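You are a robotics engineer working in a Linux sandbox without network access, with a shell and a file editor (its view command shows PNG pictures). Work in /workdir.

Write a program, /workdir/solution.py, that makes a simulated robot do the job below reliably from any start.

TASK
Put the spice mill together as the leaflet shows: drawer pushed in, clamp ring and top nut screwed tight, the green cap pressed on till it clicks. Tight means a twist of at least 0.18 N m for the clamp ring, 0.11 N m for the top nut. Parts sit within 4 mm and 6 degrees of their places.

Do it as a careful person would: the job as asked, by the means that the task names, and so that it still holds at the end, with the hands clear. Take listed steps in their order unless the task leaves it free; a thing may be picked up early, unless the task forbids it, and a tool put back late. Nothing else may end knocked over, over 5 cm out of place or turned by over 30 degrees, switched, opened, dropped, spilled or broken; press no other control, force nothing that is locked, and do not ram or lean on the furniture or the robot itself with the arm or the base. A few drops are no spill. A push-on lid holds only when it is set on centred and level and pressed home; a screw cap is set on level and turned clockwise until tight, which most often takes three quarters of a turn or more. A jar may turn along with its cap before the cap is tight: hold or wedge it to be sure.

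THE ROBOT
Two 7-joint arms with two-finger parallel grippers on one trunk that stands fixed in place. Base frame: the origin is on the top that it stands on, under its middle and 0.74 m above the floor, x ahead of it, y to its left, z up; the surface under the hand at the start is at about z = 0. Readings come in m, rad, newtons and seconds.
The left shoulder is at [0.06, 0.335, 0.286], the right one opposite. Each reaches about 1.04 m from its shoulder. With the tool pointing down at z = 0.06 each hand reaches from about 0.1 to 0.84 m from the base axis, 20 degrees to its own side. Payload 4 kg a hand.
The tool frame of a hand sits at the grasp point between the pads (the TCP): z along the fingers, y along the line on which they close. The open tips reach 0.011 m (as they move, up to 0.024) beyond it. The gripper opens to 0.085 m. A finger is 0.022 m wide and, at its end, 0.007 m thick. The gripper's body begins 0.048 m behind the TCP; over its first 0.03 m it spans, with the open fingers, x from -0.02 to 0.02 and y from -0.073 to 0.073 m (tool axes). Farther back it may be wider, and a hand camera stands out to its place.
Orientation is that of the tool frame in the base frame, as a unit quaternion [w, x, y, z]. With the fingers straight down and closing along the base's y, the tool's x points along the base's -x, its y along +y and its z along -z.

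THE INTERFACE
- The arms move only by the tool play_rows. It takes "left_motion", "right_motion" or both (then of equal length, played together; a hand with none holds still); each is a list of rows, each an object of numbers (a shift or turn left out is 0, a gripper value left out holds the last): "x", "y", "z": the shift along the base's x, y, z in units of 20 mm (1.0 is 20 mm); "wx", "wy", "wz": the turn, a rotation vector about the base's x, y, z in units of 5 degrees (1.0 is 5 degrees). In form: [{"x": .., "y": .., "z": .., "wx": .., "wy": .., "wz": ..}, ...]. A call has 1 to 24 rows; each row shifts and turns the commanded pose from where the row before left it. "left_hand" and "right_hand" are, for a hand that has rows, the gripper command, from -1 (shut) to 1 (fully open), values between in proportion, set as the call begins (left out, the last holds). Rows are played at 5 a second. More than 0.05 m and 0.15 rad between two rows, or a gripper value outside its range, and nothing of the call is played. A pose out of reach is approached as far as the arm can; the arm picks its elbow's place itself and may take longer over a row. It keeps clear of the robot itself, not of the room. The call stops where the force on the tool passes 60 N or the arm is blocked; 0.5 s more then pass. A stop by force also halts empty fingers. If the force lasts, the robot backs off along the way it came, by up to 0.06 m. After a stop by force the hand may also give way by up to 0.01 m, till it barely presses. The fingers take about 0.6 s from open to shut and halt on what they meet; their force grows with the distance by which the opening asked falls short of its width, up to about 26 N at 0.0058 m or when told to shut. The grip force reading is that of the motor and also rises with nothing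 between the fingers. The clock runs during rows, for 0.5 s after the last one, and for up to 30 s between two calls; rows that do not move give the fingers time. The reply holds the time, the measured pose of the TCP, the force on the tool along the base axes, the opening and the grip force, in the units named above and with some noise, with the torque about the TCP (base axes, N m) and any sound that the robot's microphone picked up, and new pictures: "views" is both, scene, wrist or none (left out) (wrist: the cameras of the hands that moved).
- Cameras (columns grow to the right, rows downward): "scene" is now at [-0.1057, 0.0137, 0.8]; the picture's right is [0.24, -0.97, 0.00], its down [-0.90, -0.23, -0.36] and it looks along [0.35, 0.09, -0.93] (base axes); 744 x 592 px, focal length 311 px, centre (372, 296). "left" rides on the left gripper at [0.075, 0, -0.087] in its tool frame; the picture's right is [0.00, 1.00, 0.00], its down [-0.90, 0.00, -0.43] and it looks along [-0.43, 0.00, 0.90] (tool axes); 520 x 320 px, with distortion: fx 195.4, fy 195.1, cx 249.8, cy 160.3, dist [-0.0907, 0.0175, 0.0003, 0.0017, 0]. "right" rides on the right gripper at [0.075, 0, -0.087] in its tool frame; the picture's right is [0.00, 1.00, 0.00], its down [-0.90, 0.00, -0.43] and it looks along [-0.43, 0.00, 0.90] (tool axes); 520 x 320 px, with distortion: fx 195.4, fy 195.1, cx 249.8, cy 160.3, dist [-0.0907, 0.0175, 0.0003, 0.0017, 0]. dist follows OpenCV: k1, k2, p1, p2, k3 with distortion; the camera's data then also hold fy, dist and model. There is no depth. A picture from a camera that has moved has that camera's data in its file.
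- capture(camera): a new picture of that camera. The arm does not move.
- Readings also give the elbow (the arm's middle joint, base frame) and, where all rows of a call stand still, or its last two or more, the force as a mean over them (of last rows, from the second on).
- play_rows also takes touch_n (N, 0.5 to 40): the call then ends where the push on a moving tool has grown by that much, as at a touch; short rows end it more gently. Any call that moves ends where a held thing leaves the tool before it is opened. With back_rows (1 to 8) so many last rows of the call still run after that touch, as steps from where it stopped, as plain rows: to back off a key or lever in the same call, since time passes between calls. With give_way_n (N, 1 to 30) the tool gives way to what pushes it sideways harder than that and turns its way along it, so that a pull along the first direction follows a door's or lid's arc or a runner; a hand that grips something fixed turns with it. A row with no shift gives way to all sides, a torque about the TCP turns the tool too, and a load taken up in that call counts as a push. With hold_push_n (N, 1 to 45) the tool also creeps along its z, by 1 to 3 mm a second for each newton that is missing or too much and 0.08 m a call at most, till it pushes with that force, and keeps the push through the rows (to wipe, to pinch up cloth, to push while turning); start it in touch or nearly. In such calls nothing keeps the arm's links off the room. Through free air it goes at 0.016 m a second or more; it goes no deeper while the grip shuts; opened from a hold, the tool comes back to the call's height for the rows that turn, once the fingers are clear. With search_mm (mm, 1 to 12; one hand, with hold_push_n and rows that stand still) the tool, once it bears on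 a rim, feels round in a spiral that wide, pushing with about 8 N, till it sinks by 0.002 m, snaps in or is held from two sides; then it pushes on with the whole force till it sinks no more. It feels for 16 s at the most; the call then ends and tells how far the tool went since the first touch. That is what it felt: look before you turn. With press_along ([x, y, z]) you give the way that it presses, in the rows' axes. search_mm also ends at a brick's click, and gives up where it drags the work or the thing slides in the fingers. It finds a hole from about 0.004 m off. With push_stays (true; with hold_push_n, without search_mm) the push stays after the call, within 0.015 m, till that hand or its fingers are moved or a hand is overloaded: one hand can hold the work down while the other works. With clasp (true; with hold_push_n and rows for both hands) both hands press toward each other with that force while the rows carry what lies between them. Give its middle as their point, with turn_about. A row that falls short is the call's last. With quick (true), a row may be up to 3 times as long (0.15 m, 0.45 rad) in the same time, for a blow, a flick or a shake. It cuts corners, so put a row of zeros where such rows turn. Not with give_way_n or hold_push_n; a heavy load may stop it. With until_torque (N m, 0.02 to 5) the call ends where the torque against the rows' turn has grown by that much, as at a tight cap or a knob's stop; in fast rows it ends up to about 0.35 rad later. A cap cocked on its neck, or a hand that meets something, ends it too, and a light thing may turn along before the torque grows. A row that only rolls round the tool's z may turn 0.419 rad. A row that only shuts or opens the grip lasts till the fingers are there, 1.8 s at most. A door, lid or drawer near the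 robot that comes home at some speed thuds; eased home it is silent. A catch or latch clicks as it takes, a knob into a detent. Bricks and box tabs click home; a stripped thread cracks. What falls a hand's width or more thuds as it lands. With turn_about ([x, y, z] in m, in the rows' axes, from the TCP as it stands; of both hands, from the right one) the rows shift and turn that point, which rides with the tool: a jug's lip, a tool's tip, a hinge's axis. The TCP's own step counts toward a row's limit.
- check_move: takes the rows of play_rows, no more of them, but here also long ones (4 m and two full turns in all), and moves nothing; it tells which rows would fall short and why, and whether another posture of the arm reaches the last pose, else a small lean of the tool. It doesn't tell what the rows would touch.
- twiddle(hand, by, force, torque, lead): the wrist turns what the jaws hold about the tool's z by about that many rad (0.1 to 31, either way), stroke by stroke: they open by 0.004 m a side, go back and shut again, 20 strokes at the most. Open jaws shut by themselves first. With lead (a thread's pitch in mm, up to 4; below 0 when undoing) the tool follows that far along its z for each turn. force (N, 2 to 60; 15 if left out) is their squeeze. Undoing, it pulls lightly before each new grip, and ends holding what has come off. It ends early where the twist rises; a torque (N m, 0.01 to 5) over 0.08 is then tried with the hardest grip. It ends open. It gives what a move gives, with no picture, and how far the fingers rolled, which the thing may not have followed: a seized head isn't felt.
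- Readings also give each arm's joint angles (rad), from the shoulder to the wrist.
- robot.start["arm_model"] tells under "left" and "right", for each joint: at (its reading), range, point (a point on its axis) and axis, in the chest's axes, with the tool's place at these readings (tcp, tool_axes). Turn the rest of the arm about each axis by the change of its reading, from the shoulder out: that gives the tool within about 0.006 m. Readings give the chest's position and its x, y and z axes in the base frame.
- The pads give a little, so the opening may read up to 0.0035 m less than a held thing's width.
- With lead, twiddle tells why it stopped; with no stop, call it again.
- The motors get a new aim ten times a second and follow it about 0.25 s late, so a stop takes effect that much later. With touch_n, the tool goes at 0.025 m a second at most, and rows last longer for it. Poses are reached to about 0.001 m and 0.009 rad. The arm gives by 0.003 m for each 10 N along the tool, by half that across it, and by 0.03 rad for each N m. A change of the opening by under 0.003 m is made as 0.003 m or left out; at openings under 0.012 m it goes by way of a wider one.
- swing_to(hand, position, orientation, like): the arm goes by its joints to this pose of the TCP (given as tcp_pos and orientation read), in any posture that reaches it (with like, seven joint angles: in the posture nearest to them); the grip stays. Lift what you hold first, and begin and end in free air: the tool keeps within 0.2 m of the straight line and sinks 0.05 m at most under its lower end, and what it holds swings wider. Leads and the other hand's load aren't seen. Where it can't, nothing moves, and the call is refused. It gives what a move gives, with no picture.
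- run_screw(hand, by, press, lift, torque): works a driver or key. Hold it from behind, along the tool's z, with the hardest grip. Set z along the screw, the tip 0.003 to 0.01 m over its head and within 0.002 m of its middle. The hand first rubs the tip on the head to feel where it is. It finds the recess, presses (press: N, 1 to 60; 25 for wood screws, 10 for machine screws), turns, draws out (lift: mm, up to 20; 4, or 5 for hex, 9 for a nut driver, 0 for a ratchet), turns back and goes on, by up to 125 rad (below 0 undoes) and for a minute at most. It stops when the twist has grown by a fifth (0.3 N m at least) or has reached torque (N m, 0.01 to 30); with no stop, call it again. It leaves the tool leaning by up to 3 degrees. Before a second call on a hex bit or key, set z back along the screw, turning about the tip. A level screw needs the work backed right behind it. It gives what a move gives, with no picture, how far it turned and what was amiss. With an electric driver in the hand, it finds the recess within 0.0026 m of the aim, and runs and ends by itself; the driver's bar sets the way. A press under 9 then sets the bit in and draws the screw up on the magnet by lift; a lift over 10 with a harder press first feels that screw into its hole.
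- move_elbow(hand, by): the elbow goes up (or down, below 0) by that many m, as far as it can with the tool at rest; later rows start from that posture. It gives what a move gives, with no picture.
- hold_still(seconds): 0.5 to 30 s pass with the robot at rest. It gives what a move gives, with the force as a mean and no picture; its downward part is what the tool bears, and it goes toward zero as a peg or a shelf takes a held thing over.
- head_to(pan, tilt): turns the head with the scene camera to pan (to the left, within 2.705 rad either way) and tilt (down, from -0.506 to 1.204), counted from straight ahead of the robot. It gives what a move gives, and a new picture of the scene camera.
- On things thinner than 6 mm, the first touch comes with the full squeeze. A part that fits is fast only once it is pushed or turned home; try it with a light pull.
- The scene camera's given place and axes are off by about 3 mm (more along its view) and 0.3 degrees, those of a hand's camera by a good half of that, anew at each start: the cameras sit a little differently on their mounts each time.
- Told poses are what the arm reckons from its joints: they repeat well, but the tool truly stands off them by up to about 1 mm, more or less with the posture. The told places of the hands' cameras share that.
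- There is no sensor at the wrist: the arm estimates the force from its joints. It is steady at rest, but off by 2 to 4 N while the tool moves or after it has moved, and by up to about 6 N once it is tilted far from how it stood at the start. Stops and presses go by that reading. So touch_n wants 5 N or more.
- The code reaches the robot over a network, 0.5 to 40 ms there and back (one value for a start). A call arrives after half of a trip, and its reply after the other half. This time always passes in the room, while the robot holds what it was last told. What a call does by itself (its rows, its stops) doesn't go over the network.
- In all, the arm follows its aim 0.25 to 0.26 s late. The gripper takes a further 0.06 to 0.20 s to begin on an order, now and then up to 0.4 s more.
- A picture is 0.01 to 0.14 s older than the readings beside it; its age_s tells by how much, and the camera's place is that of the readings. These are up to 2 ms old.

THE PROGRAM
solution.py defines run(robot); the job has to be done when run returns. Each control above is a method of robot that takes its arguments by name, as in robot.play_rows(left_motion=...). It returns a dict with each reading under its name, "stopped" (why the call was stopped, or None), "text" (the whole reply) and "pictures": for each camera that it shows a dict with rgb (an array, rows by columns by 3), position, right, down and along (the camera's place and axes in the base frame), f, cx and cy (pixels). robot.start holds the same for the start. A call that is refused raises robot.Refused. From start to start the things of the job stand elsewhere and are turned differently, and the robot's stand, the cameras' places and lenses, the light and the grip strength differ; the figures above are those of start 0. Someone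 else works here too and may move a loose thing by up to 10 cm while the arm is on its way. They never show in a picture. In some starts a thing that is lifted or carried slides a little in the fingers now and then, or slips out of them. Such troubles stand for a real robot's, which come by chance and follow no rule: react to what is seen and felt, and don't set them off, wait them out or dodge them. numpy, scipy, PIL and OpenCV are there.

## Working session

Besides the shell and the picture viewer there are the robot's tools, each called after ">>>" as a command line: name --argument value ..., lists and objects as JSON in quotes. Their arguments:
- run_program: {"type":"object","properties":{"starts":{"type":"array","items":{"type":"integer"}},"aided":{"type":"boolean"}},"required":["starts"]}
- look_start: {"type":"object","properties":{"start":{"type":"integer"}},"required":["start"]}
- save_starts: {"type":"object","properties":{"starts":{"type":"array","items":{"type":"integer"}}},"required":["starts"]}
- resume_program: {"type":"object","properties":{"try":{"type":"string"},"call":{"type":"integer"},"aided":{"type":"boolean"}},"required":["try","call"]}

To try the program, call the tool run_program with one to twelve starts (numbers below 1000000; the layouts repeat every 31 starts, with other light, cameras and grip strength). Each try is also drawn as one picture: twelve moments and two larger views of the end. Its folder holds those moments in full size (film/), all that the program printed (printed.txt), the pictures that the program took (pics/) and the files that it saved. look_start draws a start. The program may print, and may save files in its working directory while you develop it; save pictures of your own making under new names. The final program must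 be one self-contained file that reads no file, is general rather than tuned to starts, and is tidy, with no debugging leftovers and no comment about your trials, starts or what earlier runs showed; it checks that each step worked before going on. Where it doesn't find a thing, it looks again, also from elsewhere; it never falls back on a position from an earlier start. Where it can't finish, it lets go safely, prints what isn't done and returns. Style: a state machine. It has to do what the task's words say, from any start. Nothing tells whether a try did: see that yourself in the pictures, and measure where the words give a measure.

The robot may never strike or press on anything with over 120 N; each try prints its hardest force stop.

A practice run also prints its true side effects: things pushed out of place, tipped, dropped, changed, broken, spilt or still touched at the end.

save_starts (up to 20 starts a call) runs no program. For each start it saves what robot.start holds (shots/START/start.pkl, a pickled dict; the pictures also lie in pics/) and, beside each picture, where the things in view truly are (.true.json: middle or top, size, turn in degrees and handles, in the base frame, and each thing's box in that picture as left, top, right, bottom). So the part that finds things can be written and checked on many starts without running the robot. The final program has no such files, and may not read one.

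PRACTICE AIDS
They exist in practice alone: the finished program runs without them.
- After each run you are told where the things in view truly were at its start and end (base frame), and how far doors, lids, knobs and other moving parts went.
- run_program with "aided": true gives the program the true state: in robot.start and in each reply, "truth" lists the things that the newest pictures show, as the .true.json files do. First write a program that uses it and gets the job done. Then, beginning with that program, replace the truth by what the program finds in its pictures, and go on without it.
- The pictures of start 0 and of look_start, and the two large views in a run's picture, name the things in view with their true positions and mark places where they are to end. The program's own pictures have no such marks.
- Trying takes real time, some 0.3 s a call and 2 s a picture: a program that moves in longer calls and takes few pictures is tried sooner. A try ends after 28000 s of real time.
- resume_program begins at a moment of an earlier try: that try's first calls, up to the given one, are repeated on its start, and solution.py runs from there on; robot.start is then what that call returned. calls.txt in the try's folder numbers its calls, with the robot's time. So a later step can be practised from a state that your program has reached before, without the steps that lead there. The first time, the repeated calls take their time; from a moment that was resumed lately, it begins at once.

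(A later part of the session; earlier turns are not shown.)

```bash
cd /workdir; grep -ln "until_torque" *.py bak/*/* 2>/dev/null; grep -n -A28 "def strokes\|def screw" ex*.py | head -90; ls runs | tr '\n' ' '; sed -n '/^457 /,/^481 /p' runs/036_start133/joints.txt | cut -c1-190
```

```text
exlib.py
exlib.py:111:def strokes(w, h, g, pitch, torque, n, step=23.0, span=130):
exlib.py-112-    name = g.part.name; p = np.array([*w.world.box.pose.p[:2], h.pose.p[2]])
exlib.py-113-    for k in range(n):
exlib.py-114-        w.rig.grip(h, g.width + 0.008); p[2] = h.pose.p[2]
exlib.py-115-        w.slide(h, Pose(p, h.aim.R)); w.rig.play({h: roll_way(h, p, h.roll(h.aim), -span)}); w.rig.grip(h, 0); m0 = h.moment; f0 = h.force
exlib.py-116-        s = w.rig.play({h: roll_way(h, p, -span, span, pitch * 2 * span / 360, step)}, until_torque=torque)
exlib.py-117-        print('stroke', k, 't', w.rig.reply['time'], 'roll', round(h.roll(h.pose)), 'z', round(h.pose.p[2] * 1e3, 1), 'M', m0[2], h.moment[2], 'F', f0, h.force, w.rig.robot.said()[:150]); w.look(h); tt(w, name, 'box')
exlib.py-118-        if s: return s
exlib.py-119-
exlib.py:120:def screw(w, h, name, pitch, torque, n=5, by=9.0):
exlib.py-121-    for k in range(n):
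exlib.py-122-        r = w.rig.twiddle(h, by=by, force=20, torque=torque, lead=pitch); tell(w, h, 'tw'); keep(w.look(h), name.split()[0] + '_tw%d' % k, w); tt(w, name, 'box')
exlib.py-123-        if r['stopped']: print({k: v for k, v in r.items() if not k.startswith(('left', 'right', 'chest', 'head', 'text', 'pictures', 'truth'))}); break
exlib.py-124-
exlib.py-125-def in_hand(w, g, v, tag):
exlib.py-126-    b = g.part; v.screens = []
exlib.py-127-    f = find_shape(b.shape, v, [g.hold], grid(1, 8, 0, 0), freedom((2, .3, .2), (.1, .1, .1 if b.round else 2)), v.tool)
exlib.py-128-    print(tag, 'in hand', (f.pose.p - g.hold.p) * 1e3, np.degrees(turn_between(g.hold.R, f.pose.R)), round(f.support, 2), f.samples); tt(w, b.name)
exlib.py-129-    g.hold = Pose(g.hold.p + (f.pose.p - g.hold.p) * [1, 0, 0], f.pose.R if not b.round else g.hold.R)
exlib.py-130-def relocate(w, v, name, prior, shifts=None):
exlib.py-131-    p = w.world.parts[name]; v.screens = w.world.standing(without=[p]) + [(h.load.part.shape, h.pose @ h.load.hold) for h in w.rig.hands if h.load]
exlib.py-132-    f = fit_shape(p.shape, p.pose, [v], prior, (2, 1.5, 1.2, 0.8))
exlib.py-133-    print('  fit', name, f.pose.p * 1e3, np.degrees(turn_between(p.pose.R, f.pose.R)), round(f.support, 2), f.samples); tt(w, name); p.pose = f.pose
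exlib.py-134-def see_crank(w, v):
exlib.py-135-    W = w.world; c = W.parts['crank']; v.screens = W.standing(without=[c]) + [(h.load.part.shape, h.pose @ h.load.hold) for h in w.rig.hands if h.load]
exlib.py-136-    f = find_shape(CRANK, v, [Pose(W.seat(c).p, about(EZ, a)) for a in range(0, 360, 2)], grid(1.5, 3, 3, 0), freedom((2, 2, 0.3), (0.7, 0.7, 3)))
exlib.py-137-    print('  crank', f.pose.p * 1e3, round(f.pose.yaw, 1), round(f.pose.tilt, 1), round(f.support, 2), f.samples, 'pin', f.pose(PIN + 0.0455 * EZ) * 1e3); tt(w, 'crank'); c.pose = f.pose
exlib.py-138-def put2(w, name, entry, slack=0.003, twist=0, hover=0.03):
exlib.py-139-    W = w.world; b = W.parts[name]; g = take(w, name); h = g.hand
exlib.py-140-    def seat():
exlib.py-141-        if name in ('knob', 'cap'): return Pose(W.parts['crank'].pose(PIN + 0.0455 * EZ) * [1, 1, 0] + EZ * W.seat(b).p[2])
exlib.py-142-        return Pose([*W.parts['lid'].pose.p[:2], W.seat(b).p[2]], W.box.pose.R)
exlib.py-143-    T = g.tool(spun(w, g, seat())); w.travel(h, T.shifted((entry + hover) * EZ - 0.035 * T.R[:, 0])); mark(w, name.split()[0] + '_over')
exlib.py-144-    v = see_box(w, h, name + '_over'); relocate(w, v, 'lid', freedom((2, 2, 0.2), 0.1))
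exlib.py-145-    if name in ('knob', 'cap'): see_crank(w, v)
exlib.py-146-    in_hand(w, g, v, name); T = g.tool(spun(w, g, seat()))
exlib.py-147-    w.slide(h, T.shifted((entry + 0.012) * EZ))
exlib.py-148-    w.slide(h, T.shifted((entry + 0.004) * EZ)); print('    err', T.inv(h.pose.p)[:2] * 1e3)
002_start1 003_start0 004_start0 005_start0 006_start11 006_start13 007_start0 007_start11 007_start7 008_start0 008_start1 008_start13 008_start2 008_start5 008_start7 009_start10 009_start5 010_start10 011_start10 012_start10 013_start10 014_start10 015_start10 016_start10 017_start10 018_start10 019_start10 020_start10 021_start10 022_start10 023_start10 024_start10 025_start10 026_start10 027_start10 028_start31 028_start33 028_start35 028_start36 028_start40 028_start43 028_start44 028_start45 029_start2 029_start8 030_start41 030_start5 031_start10 032_start11 032_start3 033_start62 033_start70 034_start64 034_start67 034_start74 034_start75 035_start105 035_start106 036_start126 036_start133 457 1130.5 2601 play l 10 [329.6  38.  221.4] [ 68  18  27 103  -9  61   8] [1.1 1.4 0.7] 0.0276 stopped in row 10 (left hand): the force on the tool changed by as much as was asked; the com
458 1131.2 2605 play l 1 [329.6  38.  221.4] [ 68  18  27 103  -9  61   8] [1.1 1.4 0.5] 0.0276 
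459 1138.5 2635 play r 1 [ 185.8 -672.8  329.3] [-20  11  61  95 -10  79  52] [ 1.3 -0.1 -0.1] 0.0 
460 1143.4 2657 play r 21 [359.9 -73.7 195.6] [  0  43   5 120 -67  81 164] [ 1.  -2.   3.1] 0.0 
461 1145.7 2668 play r 9 [348.3 -33.2 181.1] [  4  44   2 122 -73  76 166] [ 2.4 -2.6  3.3] 0.0 
462 1180.7 2809 twid l 0 [329.7  39.  220.8] [ 18  22 -39 102  16  62 138] [1.7 1.1 0.7] 0.0416 fingers rolled: 9.006 | strokes: 4
463 1181.5 2812 play l 1 [329.6  37.5 220.8] [ 18  22 -39 102  16  62 138] [2.  1.1 0. ] 0.0416 
464 1227.7 3023 twid l 0 [329.6  38.7 219.2] [  6  29 -61 101  28  66 102] [ 2.1  0.5 -0.6] 0.0416 fingers rolled: 9.006 | strokes: 4
465 1228.4 3027 play l 1 [329.7  37.8 219.2] [  6  29 -60 102  28  65 101] [ 1.1  1.8 -0.3] 0.0416 
466 1274.8 3281 twid l 0 [328.8  39.7 218.1] [ 10  25 -52 102  22  63  83] [-0.7  2.3 -1.7] 0.0416 fingers rolled: 9.006 | strokes: 5
467 1275.5 3283 play l 1 [329.7  37.7 218.1] [ 11  26 -51 102  23  64  82] [-0.3  2.2 -2.4] 0.0416 
468 1320.8 3557 twid l 0 [329.7  38.8 216. ] [ 13  25 -48 102  21  62  59] [ 0.7  2.1 -0.4] 0.0416 fingers rolled: 9.006 | strokes: 5
469 1321.5 3562 play l 1 [330.3  37.4 217. ] [ 12  25 -49 102  21  63  60] [ 0.6  1.8 -1.7] 0.0416 
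470 1348.3 3703 twid l 0 [330.6  38.3 216.2] [ 12  25 -47 102  20  62  64] [ 1.   2.1 -1.9] 0.0416 fingers rolled: 2.688 | strokes: 4 | stopped: the twist at the wrist rose to the torque ask
471 1349.0 3705 play l 1 [330.6  38.2 216.1] [ 13  25 -47 102  20  63  63] [ 0.5  1.5 -1.6] 0.0416 
472 1360.7 3754 twid l 0 [330.   38.5 215.9] [ 12  26 -50 102  21  63  72] [ 0.1  1.7 -0.9] 0.0416 fingers rolled: 0.052 | strokes: 2 | stopped: the twist at the wrist rose to the torque ask
473 1361.4 3756 play l 1 [330.   38.4 215.9] [ 12  26 -50 102  21  63  72] [ 0.1  1.7 -0.8] 0.0416 
474 1362.2 3757 play r 1 [348.7 -33.6 181.2] [  3  44   2 122 -73  76 166] [ 0.6 -1.   2.4] 0.0 
475 1363.3 3760 play r 3 [360.8 -74.3 196. ] [ -1  43   4 120 -67  80 164] [2.7 0.6 3.2] 0.0 
476 1364.0 3762 play l 1 [330.   38.4 215.9] [ 12  26 -50 102  21  63  72] [ 0.1  1.7 -0.8] 0.0416 
477 1364.9 3764 play l 2 [330.   38.6 246.1] [ 10  23 -51  98  19  67  74] [ 0.7  0.7 -1.8] 0.0416 
478 1369.9 3775 play r 21 [ 185.8 -672.9  329.5] [-21  11  60  95 -10  79  52] [0.9 1.9 0.2] 0.0 
479 1370.8 3777 play l 2 [356.8  59.7 296.1] [  5  21 -52  91  17  76  82] [ 0.4  0.2 -2.9] 0.0416 
480 1373.8 3784 swin l 0 [357.1  59.4 296.2] [41 14 -2 93  0 74 99] [-0.3  1.  -1.2] 0.0416 
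481 1374.6 3786 play l 1 [357.1  59.4 295.8] [41 14 -2 93  0 74 99] [-0.3  1.  -1.2] 0.0416 
```

```bash
cd /workdir; ls; wc -l src/*.py; cat mk; ls runs | tail -20
```

```text
bak
both
cases.pkl
dbg.py
dev.py
ds.py
dv1.py
ex.py
ex1.py
ex2.py
ex3.py
ex4.py
ex5.py
ex6.py
ex7.py
ex8.py
exlib.py
fake.py
fitdim.py
kin0.py
lib0.py
mc.py
mk
pics
runs
rv.py
sharp.py
shots
show.py
solution.py
src
start0
sub.py
sv.py
t.py
t2.py
t3.py
t4.py
t5.py
t6.py
tab.py
tc.py
tp.py
tp2.py
tsv.py
v1.py
vis0.py
worlds
   253 src/a_geom.py
   139 src/b_parts.py
   268 src/c_view.py
   238 src/e_arm.py
   473 src/f_plan.py
   273 src/g_find.py
    58 src/h_move.py
   266 src/i_scout.py
   449 src/j_fit.py
   123 src/k_job.py
  2540 total
#!/bin/sh
# mk            -> clean final program;  mk dev "python lines" -> with logging
cd /workdir
if [ "$1" = dev ]; then (cat src/[a-y]_*.py dbg.py; echo "$2") > solution.py; else cat src/[a-y]_*.py > solution.py; fi
python3 -c "import ast;ast.parse(open('solution.py').read())"; python3 -m pyflakes solution.py 2>/dev/null | head
028_start43
028_start44
028_start45
029_start2
029_start8
030_start41
030_start5
031_start10
032_start11
032_start3
033_start62
033_start70
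034_start64
034_start67
034_start74
034_start75
035_start105
035_start106
036_start126
036_start133
```

```bash
cd /workdir; cat src/k_job.py
```

```text
# ----------------------------------------------------------------------------
# The job
# ----------------------------------------------------------------------------

MOST_MISHAPS_IN_A_STATE, MOST_MISHAPS = 5, 14


class State(Enum):
    SURVEY = 'find the parts'
    BOX = 'stand the box ready'
    DRAWER = 'put the drawer in'
    PUSH_DRAWER = 'push the drawer home'
    BURR_RING = 'put the burr ring in'
    CLAMP_RING = 'set the clamp ring on'
    TIGHTEN_CLAMP_RING = 'screw the clamp ring tight'
    SPINDLE = 'put the spindle in'
    HOPPER = 'put the hopper on'
    LID = 'put the lid on'
    THRUST_WASHER = 'put the thrust washer on'
    CRANK = 'put the crank on'
    LOCK_COLLAR = 'put the lock collar on'
    TOP_NUT = 'set the top nut on'
    TIGHTEN_TOP_NUT = 'screw the top nut tight'
    KNOB = 'put the knob on'
    CAP = 'press the cap on'
    TURN_CRANK = 'turn the crank to its place'
    CHECK = 'check the finished mill'
    RECOVER = 'recover'
    DONE = 'done'
    FAILED = 'failed'


class Job(Fitter):
    """The state machine. A state that meets a mishap leads to RECOVER, which goes back to the first open step."""

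    def __init__(self, robot):
        super().__init__(robot)
        self.errors = (Mishap, robot.Refused)
        self.steps = {
            State.SURVEY: self.find_everything,
            State.BOX: self.place_box,
            State.DRAWER: self.insert_drawer,
            State.PUSH_DRAWER: self.push_drawer,
            State.BURR_RING: lambda: self.fit(self.part_of(State.BURR_RING), entry=16, rest=8),
            State.CLAMP_RING: lambda: self.put_on(self.part_of(State.CLAMP_RING), entry=12, rest=THREAD_TRAVEL),
            State.TIGHTEN_CLAMP_RING: lambda: self.tighten(self.part_of(State.CLAMP_RING), lead=2, torque=0.28),
            State.SPINDLE: lambda: self.fit(self.part_of(State.SPINDLE), entry=36, slack=6),
            State.HOPPER: lambda: self.fit(self.part_of(State.HOPPER), entry=105),
            State.LID: lambda: self.fit(self.part_of(State.LID), entry=60),
            State.THRUST_WASHER: lambda: self.fit(self.part_of(State.THRUST_WASHER), entry=36, slack=5),
            State.CRANK: lambda: self.fit(self.part_of(State.CRANK), entry=27, slack=7, twist=32),
            State.LOCK_COLLAR: lambda: self.fit(self.part_of(State.LOCK_COLLAR), entry=16, slack=8),
            State.TOP_NUT: lambda: self.put_on(self.part_of(State.TOP_NUT), entry=12, rest=THREAD_TRAVEL),
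            State.TIGHTEN_TOP_NUT: lambda: self.tighten(self.part_of(State.TOP_NUT), lead=1, torque=0.17),
            State.KNOB: lambda: self.fit(self.part_of(State.KNOB), entry=36, slack=20),
            State.CAP: lambda: self.press_on(self.part_of(State.CAP), entry=10),
            State.TURN_CRANK: self.turn_crank,
            State.CHECK: self.check,
        }
        self.open = list(self.steps)
        self.mishaps = dict.fromkeys(State, 0)

    def part_of(self, state):
        """The part that a state puts on, if any."""
        return self.world.parts.get(state.name.lower().replace('_', ' '))

    def find_everything(self):
        for hand in self.rig.hands:
            self.park(hand)
        self.find_room()
        self.survey()

    def check(self):
        if self.drawer_gap() > 3.5 * MM:
            self.doubts.append('the drawer has not stayed shut')
        self.withdraw()

    def recover(self):
        """Frees the hands, reopens the steps of parts that are not on the mill, and finds the loose parts again."""
        self.withdraw()
        undone = [state for state in self.steps if self.part_of(state) and not self.part_of(state).fitted]
        self.open = [state for state in self.steps if state in self.open or state in undone]
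        if State.SURVEY not in self.open:
            self.survey()

    def next_state(self, state):
        """Does what a state asks for and gives the state that follows."""
        try:
            if state is State.RECOVER:
                self.recover()
            else:
                self.steps[state]()
                self.open.remove(state)
            return self.open[0] if self.open else State.DONE
        except self.errors as error:
            print('Mishap (%s): %s' % (state.value, error))
            self.mishaps[state] += 1
            spent = self.mishaps[state] >= MOST_MISHAPS_IN_A_STATE or sum(self.mishaps.values()) >= MOST_MISHAPS
            return State.FAILED if spent else State.RECOVER

    def give_up(self):
        try:
            self.withdraw()
        except self.errors as error:
            print('The hands could not be cleared: %s' % error)
        print('Not done: ' + '; '.join(state.value for state in self.open))

    def run(self):
        state = State.SURVEY
        while state not in (State.DONE, State.FAILED):
            state = self.next_state(state)
        if state is State.FAILED:
            self.give_up()
        else:
            print('The mill is put together.')
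        for doubt in self.doubts:
            print('Unsure: ' + doubt)


def run(robot):
    Job(robot).run()
```

```bash
cd /workdir; cat src/j_fit.py
```

```text
# ----------------------------------------------------------------------------
# Handling parts and fitting them (heights of a fit are given in mm above the seat)
# ----------------------------------------------------------------------------

THREAD_TRAVEL = 6
LIFT = 0.035
HOLD_MARGIN = 0.12


class Fitter(Scout):
    """Takes parts, moves them and puts them on the mill."""

    def __init__(self, robot):
        super().__init__(robot)
        self.doubts = []

    # ---- taking and setting down ----

    def close_on(self, grasp):
        """Closes a hand on a part; draws it back again if the part is not there."""
        hand, part = grasp.hand, grasp.part
        tool = grasp.tool(part.pose)
        self.travel(hand, tool.shifted(-Planner.APPROACH * tool.z), grasp.opening)
        if self.advance(hand, tool) < 2.5 * MM and not self.rig.grip(hand, 0) and grasp.held:
            grasp.hold = grasp.hold.shifted(((hand.pose.inv @ part.pose).p - grasp.hold.p) * [1, 0, 1])
            return True
        self.back_off(hand, grasp.opening)
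        return False

    def lift(self, grasp):
        grasp.hand.load = grasp
        if grasp.part is self.world.in_holder:
            self.world.in_holder = None
        self.slide(grasp.hand, grasp.hand.aim.shifted(LIFT * EZ))

    def see_hold(self, grasp, view):
        """Finds where a part sits between the fingers while it still stands; False if that is far from the aim."""
        part = grasp.part
        prior = freedom((2, 0.3, 0.2), (1 if grasp.handle.width < 7 else 0.1, 0.1, 0.1 if part.round else 2))
        fit = find_shape(part.shape, view.masked([]), [grasp.hold], grid(1, 12, 0, 0), prior, view.tool, margin=HOLD_MARGIN)
        astray = (fit.pose.p - grasp.hold.p) * EX
        if fit.support < PART_SEEN:
            return True
        if length(astray) > 3.5 * MM:
            return False
        trust = min(0.6, 2 * (fit.support - PART_SEEN))
        grasp.hold = fit.pose.shifted((trust - 1) * astray)
        return True

    def see_slide(self, grasp, view):
        """Notes it if a part has slid down between the fingers, or sags."""
        part, hold, pads = grasp.part, grasp.hold, tip_reach(grasp.width) * EZ
        lever = level(hold(part.shape.middle))
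        poses, prior, least = [hold], freedom((0.1, 0.3, 3), 0.1), 2.5 * MM
        if length(lever) > 0.012:
            poses = [hold.turned(about(np.cross(lever, EZ), sag), pads) for sag in range(-2, 13, 2)]
            prior, least = freedom((0.5, 0.5, 3), (3, 3, 0.1 if part.round else 1)), 1.5 * MM
        shifts = grid(1, 0, 0, 8) + 4 * MM * EZ
        fit = find_shape(part.shape, view.masked([]), poses, shifts, prior, view.tool, margin=HOLD_MARGIN)
        moved = np.linalg.norm(fit.pose(part.shape.points) - hold(part.shape.points), axis=1).max()
        if fit.support >= PART_SEEN and moved > least:
            grasp.hold = fit.pose

    def pick(self, part, goals=None):
        """Lifts a part in a grasp that it can be fitted with; stands it on a free spot first where that is needed."""
        doubted = False
        for _ in range(7):
            self.inspect(part)
            grasp = None
            if part.pose.tilt < 2 or part is self.world.in_holder:
                grasp, _ = self.planner.choose(part, part.fitting_handles, [0], goals)
            if grasp is None:
                self.restage(part)
            elif self.close_on(grasp):
                if self.see_hold(grasp, self.look(grasp.hand, part)) or doubted:
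                    self.lift(grasp)
                    return grasp
                self.back_off(grasp.hand, grasp.opening)
                doubted = True
        raise Mishap('the %s cannot be picked up' % part.name)

    def set_down(self, hand, goal):
        grasp = hand.load
        tool = grasp.tool(goal)
        self.travel(hand, tool.shifted(0.025 * EZ))
        if self.advance(hand, tool.shifted(-2 * MM * EZ), 7, 3 * MM) > 12 * MM:
            raise Mishap('something lies where the %s was to go' % grasp.part.name)
        hand.load = None
        if grasp.part.name == 'spindle':
            self.world.in_holder = grasp.part
        self.world.note(grasp.part, goal)
        self.back_off(hand, grasp.opening)

    def carry(self, grasp, goal):
        """Takes a part to the goal; False if the fingers did not find it."""
        if not self.close_on(grasp):
            return False
        self.lift(grasp)
        self.set_down(grasp.hand, goal)
        return True

    def move_part(self, part, goals):
        """Moves a part to one of the poses that `goals(grasp)` lists; makes room first if no grasp gets at it."""
        for _ in range(4):
            grasp, goal = self.planner.choose(part, part.handles, PITCHES, goals)
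            if grasp and self.carry(grasp, goal):
                return
            if not grasp and not self.clear_round(part) and not self.pluck(part):
                raise Mishap('no grasp gets at the ' + part.name)
            self.inspect(part)
        raise Mishap('the %s cannot be moved' % part.name)

    def clear_round(self, part):
        """Moves the nearest loose part that can be taken away from this one, if there is any."""
        world = self.world
        gaps = {other: gap_between(part.shape, part.pose, other.shape, other.pose, 0.06) for other in world.parts.values()
                if other.pose and not other.fitted and other not in (part, world.box, world.in_holder)}
        for other in sorted((other for other in gaps if gaps[other] < 0.06), key=gaps.get):
            self.inspect(other)
            grasp, goal = self.planner.choose(other, other.handles, PITCHES, self.planner.stagings(other))
            if grasp and self.carry(grasp, goal):
                return True
        return False

    def pluck(self, part):
        """Pinches a small part whichever way there is room, and lays it on a free spot just as it lay."""
        if part.shape.radius > SMALL:
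            return False
        bundle, lying, part.pose = part.bundled(), part.pose, None
        within = bundle.pose.inv @ lying
        grasp, goal = self.planner.choose(bundle, bundle.handles, PITCHES, self.planner.stagings(bundle))
        if grasp:
            self.carry(grasp, goal)
        part.pose = bundle.pose @ within
        return grasp is not None

    def restage(self, part):
        self.move_part(part, self.planner.stagings(part))

    def put_back(self, hand):
        """Takes what a hand holds clear of the mill and sets it down."""
        grasp, world = hand.load, self.world
        part, pose = grasp.part, hand.aim @ grasp.hold
        if world.box.pose and length(level(pose(part.shape.middle) - world.box.pose.p)) < 0.12:
            rise = world.mill_top() + 0.015 - pose(part.shape.points)[:, 2].min()
            self.slide(hand, hand.aim.shifted(max(rise, 0.01) * EZ), stride=0.008)
        goal = self.planner.easiest(grasp, self.planner.stagings(part)(grasp))
        if goal is None:
            raise Mishap('there is no room to set the %s down' % part.name)
        self.set_down(hand, goal)

    def withdraw(self):
        """Empties both hands safely and parks them."""
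        for hand in sorted(self.rig.hands, key=lambda hand: hand.load is not None):
            if hand.load and not hand.load.held:
                hand.load.part.pose, hand.load = None, None
            if hand.load:
                self.put_back(hand)
            elif self.world.way_room(hand, [hand.pose], hand.opening) < 0.02:
                self.back_off(hand, hand.opening + 8 * MM)
            self.park(hand)

    # ---- the box and its drawer ----

    def place_box(self):
        """Has the box stand flat where both hands can work on it, and measures the cameras against it."""
        world, box = self.world, self.world.box
        self.inspect(box)
        self.find_front()
        site, blockers = self.planner.site()
        world.reserved = [(MILL_ROOM, site), (DRAWER_ROOM, site)]
        for part in blockers:
            self.inspect(part)
            self.restage(part)
        if site is not box.pose:
            self.move_part(box, lambda grasp: [(0, site)])
        for hand in self.rig.hands:
            self.calibrate(hand)
        box.fitted = True

    def insert_drawer(self):
        """Sets the drawer most of the way into the box."""
        world, drawer = self.world, self.world.parts['drawer']

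        def before_box(out, rise):
            return world.seat(drawer) @ Pose([0, -out, rise * MM])

        grasp = self.pick(drawer, lambda grasp: [(0, before_box(DRAWER_OUT, 0))])
        hand = grasp.hand
        self.hover(grasp, lambda: grasp.tool(before_box(DRAWER_OUT, 70)))
        for rise in (3, 6, 0.5, 3):
            self.hover(grasp, lambda: grasp.tool(before_box(DRAWER_OUT, rise)))
            start = grasp.tool(before_box(DRAWER_OUT, rise))
            self.slide(hand, start)
            self.advance(hand, grasp.tool(before_box(DRAWER_LEFT, rise)))
            self.see_mill(self.look(hand))
            if length(hand.pose(grasp.hold.p) - before_box(DRAWER_LEFT, rise).p) < 0.012:
                drawer.pose, drawer.fitted, hand.load = before_box(DRAWER_LEFT, 0), True, None
                self.back_off(hand, grasp.opening)
                return
            self.slide(hand, start)
        world.box.fitted = False
        raise Mishap('the drawer does not go into the box')

    def drawer_gap(self):
        """How far the drawer stands out."""
        world, drawer, views = self.world, self.world.parts['drawer'], []
        for _ in range(3):
            box = world.box.pose
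            views.append(self.look_at(drawer, box([0, -0.05, 0.04]), 0.06, EZ - 0.7 * box.R[:, 1], views))
            if self.see_mill(views[-1]) and self.see_seated(views[-1], drawer):
                return -world.seat(drawer).inv(drawer.pose.p)[1]
        raise Mishap('the drawer is not to be seen')

    def push_drawer(self):
        """Pushes the drawer home by its knob."""
        for _ in range(4):
            gap = self.drawer_gap()
            if gap < 1.5 * MM:
                self.world.reserved = [(MILL_ROOM, self.world.box.pose)]
                return
            hand, start = self.planner.drawer_push(gap + 0.012)
            inward = self.world.box.pose.R[:, 1]
            self.travel(hand, start.shifted(0.03 * EZ), 0)
            if self.advance(hand, start) < 3 * MM:
                self.slide(hand, start.shifted((gap + 0.0135) * inward), stride=0.004)
                self.slide(hand, hand.aim.shifted(-0.015 * inward))
            self.back_off(hand, 0)
        raise Mishap('the drawer does not shut')

    # ---- parts that go on from above ----

    def hover(self, grasp, place):
        """Holds a part at `place()`, which goes by the mill, and sees both from there."""
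        world, hand = self.world, grasp.hand
        for _ in range(4):
            self.travel(hand, place())
            if not grasp.held:
                raise Mishap('the %s slipped out of the fingers' % grasp.part.name)
            view = self.look(hand)
            if self.see_mill(view):
                for part in (world.parts['lid'], world.parts['crank']):
                    if part.fitted:
                        self.see_seated(view, part)
                self.see_slide(grasp, view)
                if length(place().p - hand.aim.p) < 0.012:
                    return
            else:
                self.find_mill()
        raise Mishap('the mill does not stay in sight')

    def aim(self, grasp, entry):
        """Brings a part just over where it first may touch the mill; gives the tool's pose with the part seated."""
        world, hand, spin = self.world, grasp.hand, self.planner.spin(grasp)

        def seated():
            return grasp.tool(Pose(world.seat(grasp.part).p, spin))

        self.hover(grasp, lambda: lookout(seated(), entry))
        for height in (entry + 12, entry + 4):
            self.slide(hand, seated().shifted(height * MM * EZ))
        return seated()

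    def put_on(self, part, entry, slack=3.5, rest=0, twist=0):
        """Lowers a part till it bears within `slack` of `rest`; gives the hand, which still holds it."""
        grasp = self.pick(part)
        hand = grasp.hand
        for dabs in (6, 15, 30):
            seated = self.aim(grasp, entry)
            if self.feel_in(hand, seated.shifted(rest * MM * EZ), slack * MM, twist, dabs):
                return hand
            self.slide(hand, hand.aim.shifted((seated.p[2] + (entry + 12) * MM - hand.aim.p[2]) * EZ), stride=0.008)
        part.misses += 1
        raise Mishap('the %s does not go on' % part.name)

    def feel_in(self, hand, goal, slack, twist, dabs):
        """Lowers the load till it bears near the goal, and feels round for the hole wherever it bears earlier."""
        beyond = 4 * MM
        for _ in range(8):
            short = self.advance(hand, Pose([*hand.aim.p[:2], goal.p[2] - beyond], hand.aim.R), 5, 1.5 * MM) - beyond
            if short < MM - beyond:
                before = self.world.box.pose
                return self.see_mill(self.look(hand)) and length(self.world.box.pose.p - before.p) < 3 * MM
            if short < slack:
                return True
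            if not self.peck(hand, goal, twist, dabs):
                break
        return False

    def peck(self, hand, seat, twist, dabs):
        """Dabs the load on a rim, each time where the hole is now likeliest, till it sinks."""
        steps = np.arange(-20, 21) * 0.2 * MM
        places = np.stack(np.meshgrid(steps, steps), -1)
        chance = (1 + ((places / [MM, 0.7 * MM]) ** 2).sum(-1) / 4) ** -3
        rim, place, lag = hand.pose.p[2], np.zeros(2), level(hand.aim.p - hand.pose.p)
        axis = (seat @ hand.load.hold).p

        def pose(height, degrees):
            tool = Pose(level(seat([*place, 0])) + (rim + height * MM) * EZ, seat.R)
            return tool.turned(about(EZ, degrees), axis + tool.p - seat.p).shifted(lag)

        for k in range(dabs):
            turns = np.linspace(-twist, twist, 2 * twist // 7 + 1) * (-1) ** k
            lifted = hand.aim.shifted((rim + 2 * MM - hand.aim.p[2]) * EZ)
            way = [lifted] * 2 + hand.straight(lifted, pose(2.5, turns[0])) + [pose(2.5, turns[0]), pose(-0.5, turns[0])]
            expect_no_stop(self.rig.play({hand: way + [pose(-2.5, degrees) for degrees in turns]}))
            if hand.pose.p[2] < rim - 1.5 * MM:
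                return True
            lagging = level(hand.aim.p - hand.pose.p)
            tried = place + (seat.R.T @ (lag - lagging))[:2]
            lag = (lag + lagging) / 2
            chance *= 1 - 0.9 * np.exp(-(np.linalg.norm(places - tried, axis=-1) / (0.55 * MM)) ** 4)
            place = places.reshape(-1, 2)[np.argmax(ndimage.gaussian_filter(chance, 1.8))]
        return False

    def settle(self, hand):
        """Counts what a hand holds as seated on the mill."""
        grasp, hand.load = hand.load, None
        grasp.part.pose = Pose(self.world.seat(grasp.part).p, about(EZ, (hand.pose @ grasp.hold).yaw))
        grasp.part.fitted = True
        return grasp

    def leave(self, hand, part, opening):
        """Lets go of a part on the mill and makes sure by sight that it stays there."""
        world = self.world
        self.back_off(hand, opening, 0.03)
        tool = hand.aim if abs(hand.roll(hand.aim)) < 120 else Pose(hand.aim.p, hand.unrolled(hand.aim.p, -EZ))
        self.travel(hand, lookout(tool, max(0.0, world.mill_top() - tool.p[2]) / MM + 20))
        views = [self.look(hand)]
        while not (self.see_mill(views[-1]) and self.see_seated(views[-1], part)):
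            if len(views) == 3:
                return self.look_for_fallen(part)
            slant = EZ + unit(level(world.rig.middle - part.middle))
            views.append(self.look_at(part, radius=0.06, wanted=slant, unlike=views))

    def look_for_fallen(self, part):
        """Makes sure that a part which cannot be seen on its seat does not lie elsewhere."""
        seat, part.pose, part.fitted = part.pose, None, False
        self.survey(CLEAR)
        if part.pose:
            raise Mishap('the %s came off the mill' % part.name)
        part.pose, part.fitted = seat, True
        self.doubts.append('the %s was felt to go on, but could not be seen on its seat' % part.name)

    def fit(self, part, **heights):
        hand = self.put_on(part, **heights)
        self.leave(hand, part, self.settle(hand).opening)

    def press_on(self, part, entry):
        """Presses a part home till it clicks."""
        snaps = self.rig.snaps
        hand = self.put_on(part, entry, rest=1)
        for force in (15, 21, 27):
            if self.rig.snaps == snaps:
                self.advance(hand, hand.aim.shifted(-(force + 1) * MM * EZ), force, MM)
        self.slide(hand, hand.aim.shifted((hand.pose.p[2] - hand.aim.p[2]) * EZ), stride=0.005)
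        if self.rig.snaps == snaps:
            part.misses += 1
            raise Mishap('the %s does not click' % part.name)
        self.leave(hand, part, self.settle(hand).opening)

    # ---- screwing ----

    def screwing_hand(self, part):
        """The hand that is round a part on the mill's axis: the one that brought it, if the other can brace the mill."""
        for hand in self.rig.hands:
            if hand.load:
                opening = self.settle(hand).opening
                if self.planner.stop(self.rig.other(hand), part):
                    return hand
                self.back_off(hand, opening)
        self.find_mill()
        hand = min(self.rig.hands, key=lambda hand: length(hand.shoulder - part.middle)
                   + (self.planner.stop(self.rig.other(hand), part) is None))
        tool = self.planner.over(hand, part).shifted(THREAD_TRAVEL / 2 * MM * EZ)
        self.travel(hand, tool.shifted(Planner.APPROACH * EZ), part.handles[0].width * MM + SPARE)
        if self.advance(hand, tool) > 3 * MM:
            raise Mishap('the fingers do not get round the ' + part.name)
        return hand

    def brace(self, hand, part):
        """Puts a hand's shut fingers in the way of the box or the crank, which would turn along with the part."""
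        tool = self.planner.stop(hand, part)
        if tool:
            self.travel(hand, tool.shifted(-Planner.APPROACH * tool.z), 0, alone=False)
            if self.advance(hand, tool, 8) > 3 * MM:
                self.slide(hand, hand.aim.shifted(-2 * MM * tool.z))

    def tighten(self, part, lead, torque):
        """Screws a part down till the twist has twice reached this torque at the end of its thread."""
        hand = self.screwing_hand(part)
        other, axis = self.rig.other(hand), hand.pose.p
        self.brace(other, part)
        thread, tight = 2 * np.pi * THREAD_TRAVEL / lead, 0
        while tight < 2 and part.screwed < thread + 12:
            reply = self.rig.twiddle(hand, by=3 if tight else 9, force=20, torque=torque, lead=lead)
            part.screwed += abs(reply['fingers rolled'])
            if reply['stopped'] and 'torque asked' not in reply['stopped']:
                raise Mishap(reply['stopped'])
            tight = tight + 1 if reply['stopped'] else 0
            self.slide(hand, Pose([*axis[:2], hand.aim.p[2]], frame(-EZ, hand.aim.R[:, 0])))
        if not other.resting:
            self.back_off(other, 0)
        if tight < 2 or part.screwed < 0.7 * thread:
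            self.unscrew(hand, part, lead)
            raise Mishap('the %s does not run down its thread' % part.name)
        self.leave(hand, part, part.handles[0].width * MM + SPARE)
        if self.world.parts['crank'].fitted:
            self.find_mill()

    def unscrew(self, hand, part, lead):
        """Takes a part off its thread again and keeps it in the fingers."""
        handle, left = part.handles[0], part.screwed + 3
        while left > 1:
            rolled = abs(self.rig.twiddle(hand, by=-min(left, 12), force=20, lead=-lead)['fingers rolled'])
            left = 0 if hand.opening < handle.width * MM + 2 * MM or rolled < 1 else left - rolled
        expect_no_stop(self.rig.grip(hand, 0))
        part.fitted, part.screwed = False, 0.0
        hand.load = Grasp(part, handle, hand, plain_hold(handle, frame(-EZ, EX)), 0, handle.width * MM + SPARE)

    # ---- the crank's place ----

    def crank_error(self):
        """How far the crank has to turn to point as the leaflet shows it."""
        self.find_mill()
        return wrap(self.world.box.pose.yaw - self.world.crank_bearing())

    def turn_crank(self):
        """Leads the crank round by its knob, loosely between the fingers, and centres it by shutting them."""
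        width = self.world.parts['knob'].handles[0].width * MM
        for _ in range(5):
            error = self.crank_error()
            if abs(error) < 1.7:
                return
            hand, way = self.planner.crank_way(error)
            self.travel(hand, way[0].shifted(Planner.APPROACH * EZ), width + 0.012)
            if self.advance(hand, way[0]) < 3 * MM:
                expect_no_stop(self.rig.play({hand: way}, {hand: width + 4 * MM}))
                expect_no_stop(self.rig.grip(hand, width - MM))
                self.world.turn_crank(way[-1].yaw - way[0].yaw)
            self.back_off(hand, width + 0.012)
        raise Mishap('the crank does not stay in its place')


def lookout(tool, height):
    """A pose from which the hand's camera sees what was between the fingers, from 30 mm over this height."""
    return tool.shifted((height + 30) * MM * EZ - 0.035 * unit(level(tool.R[:, 0])))
```

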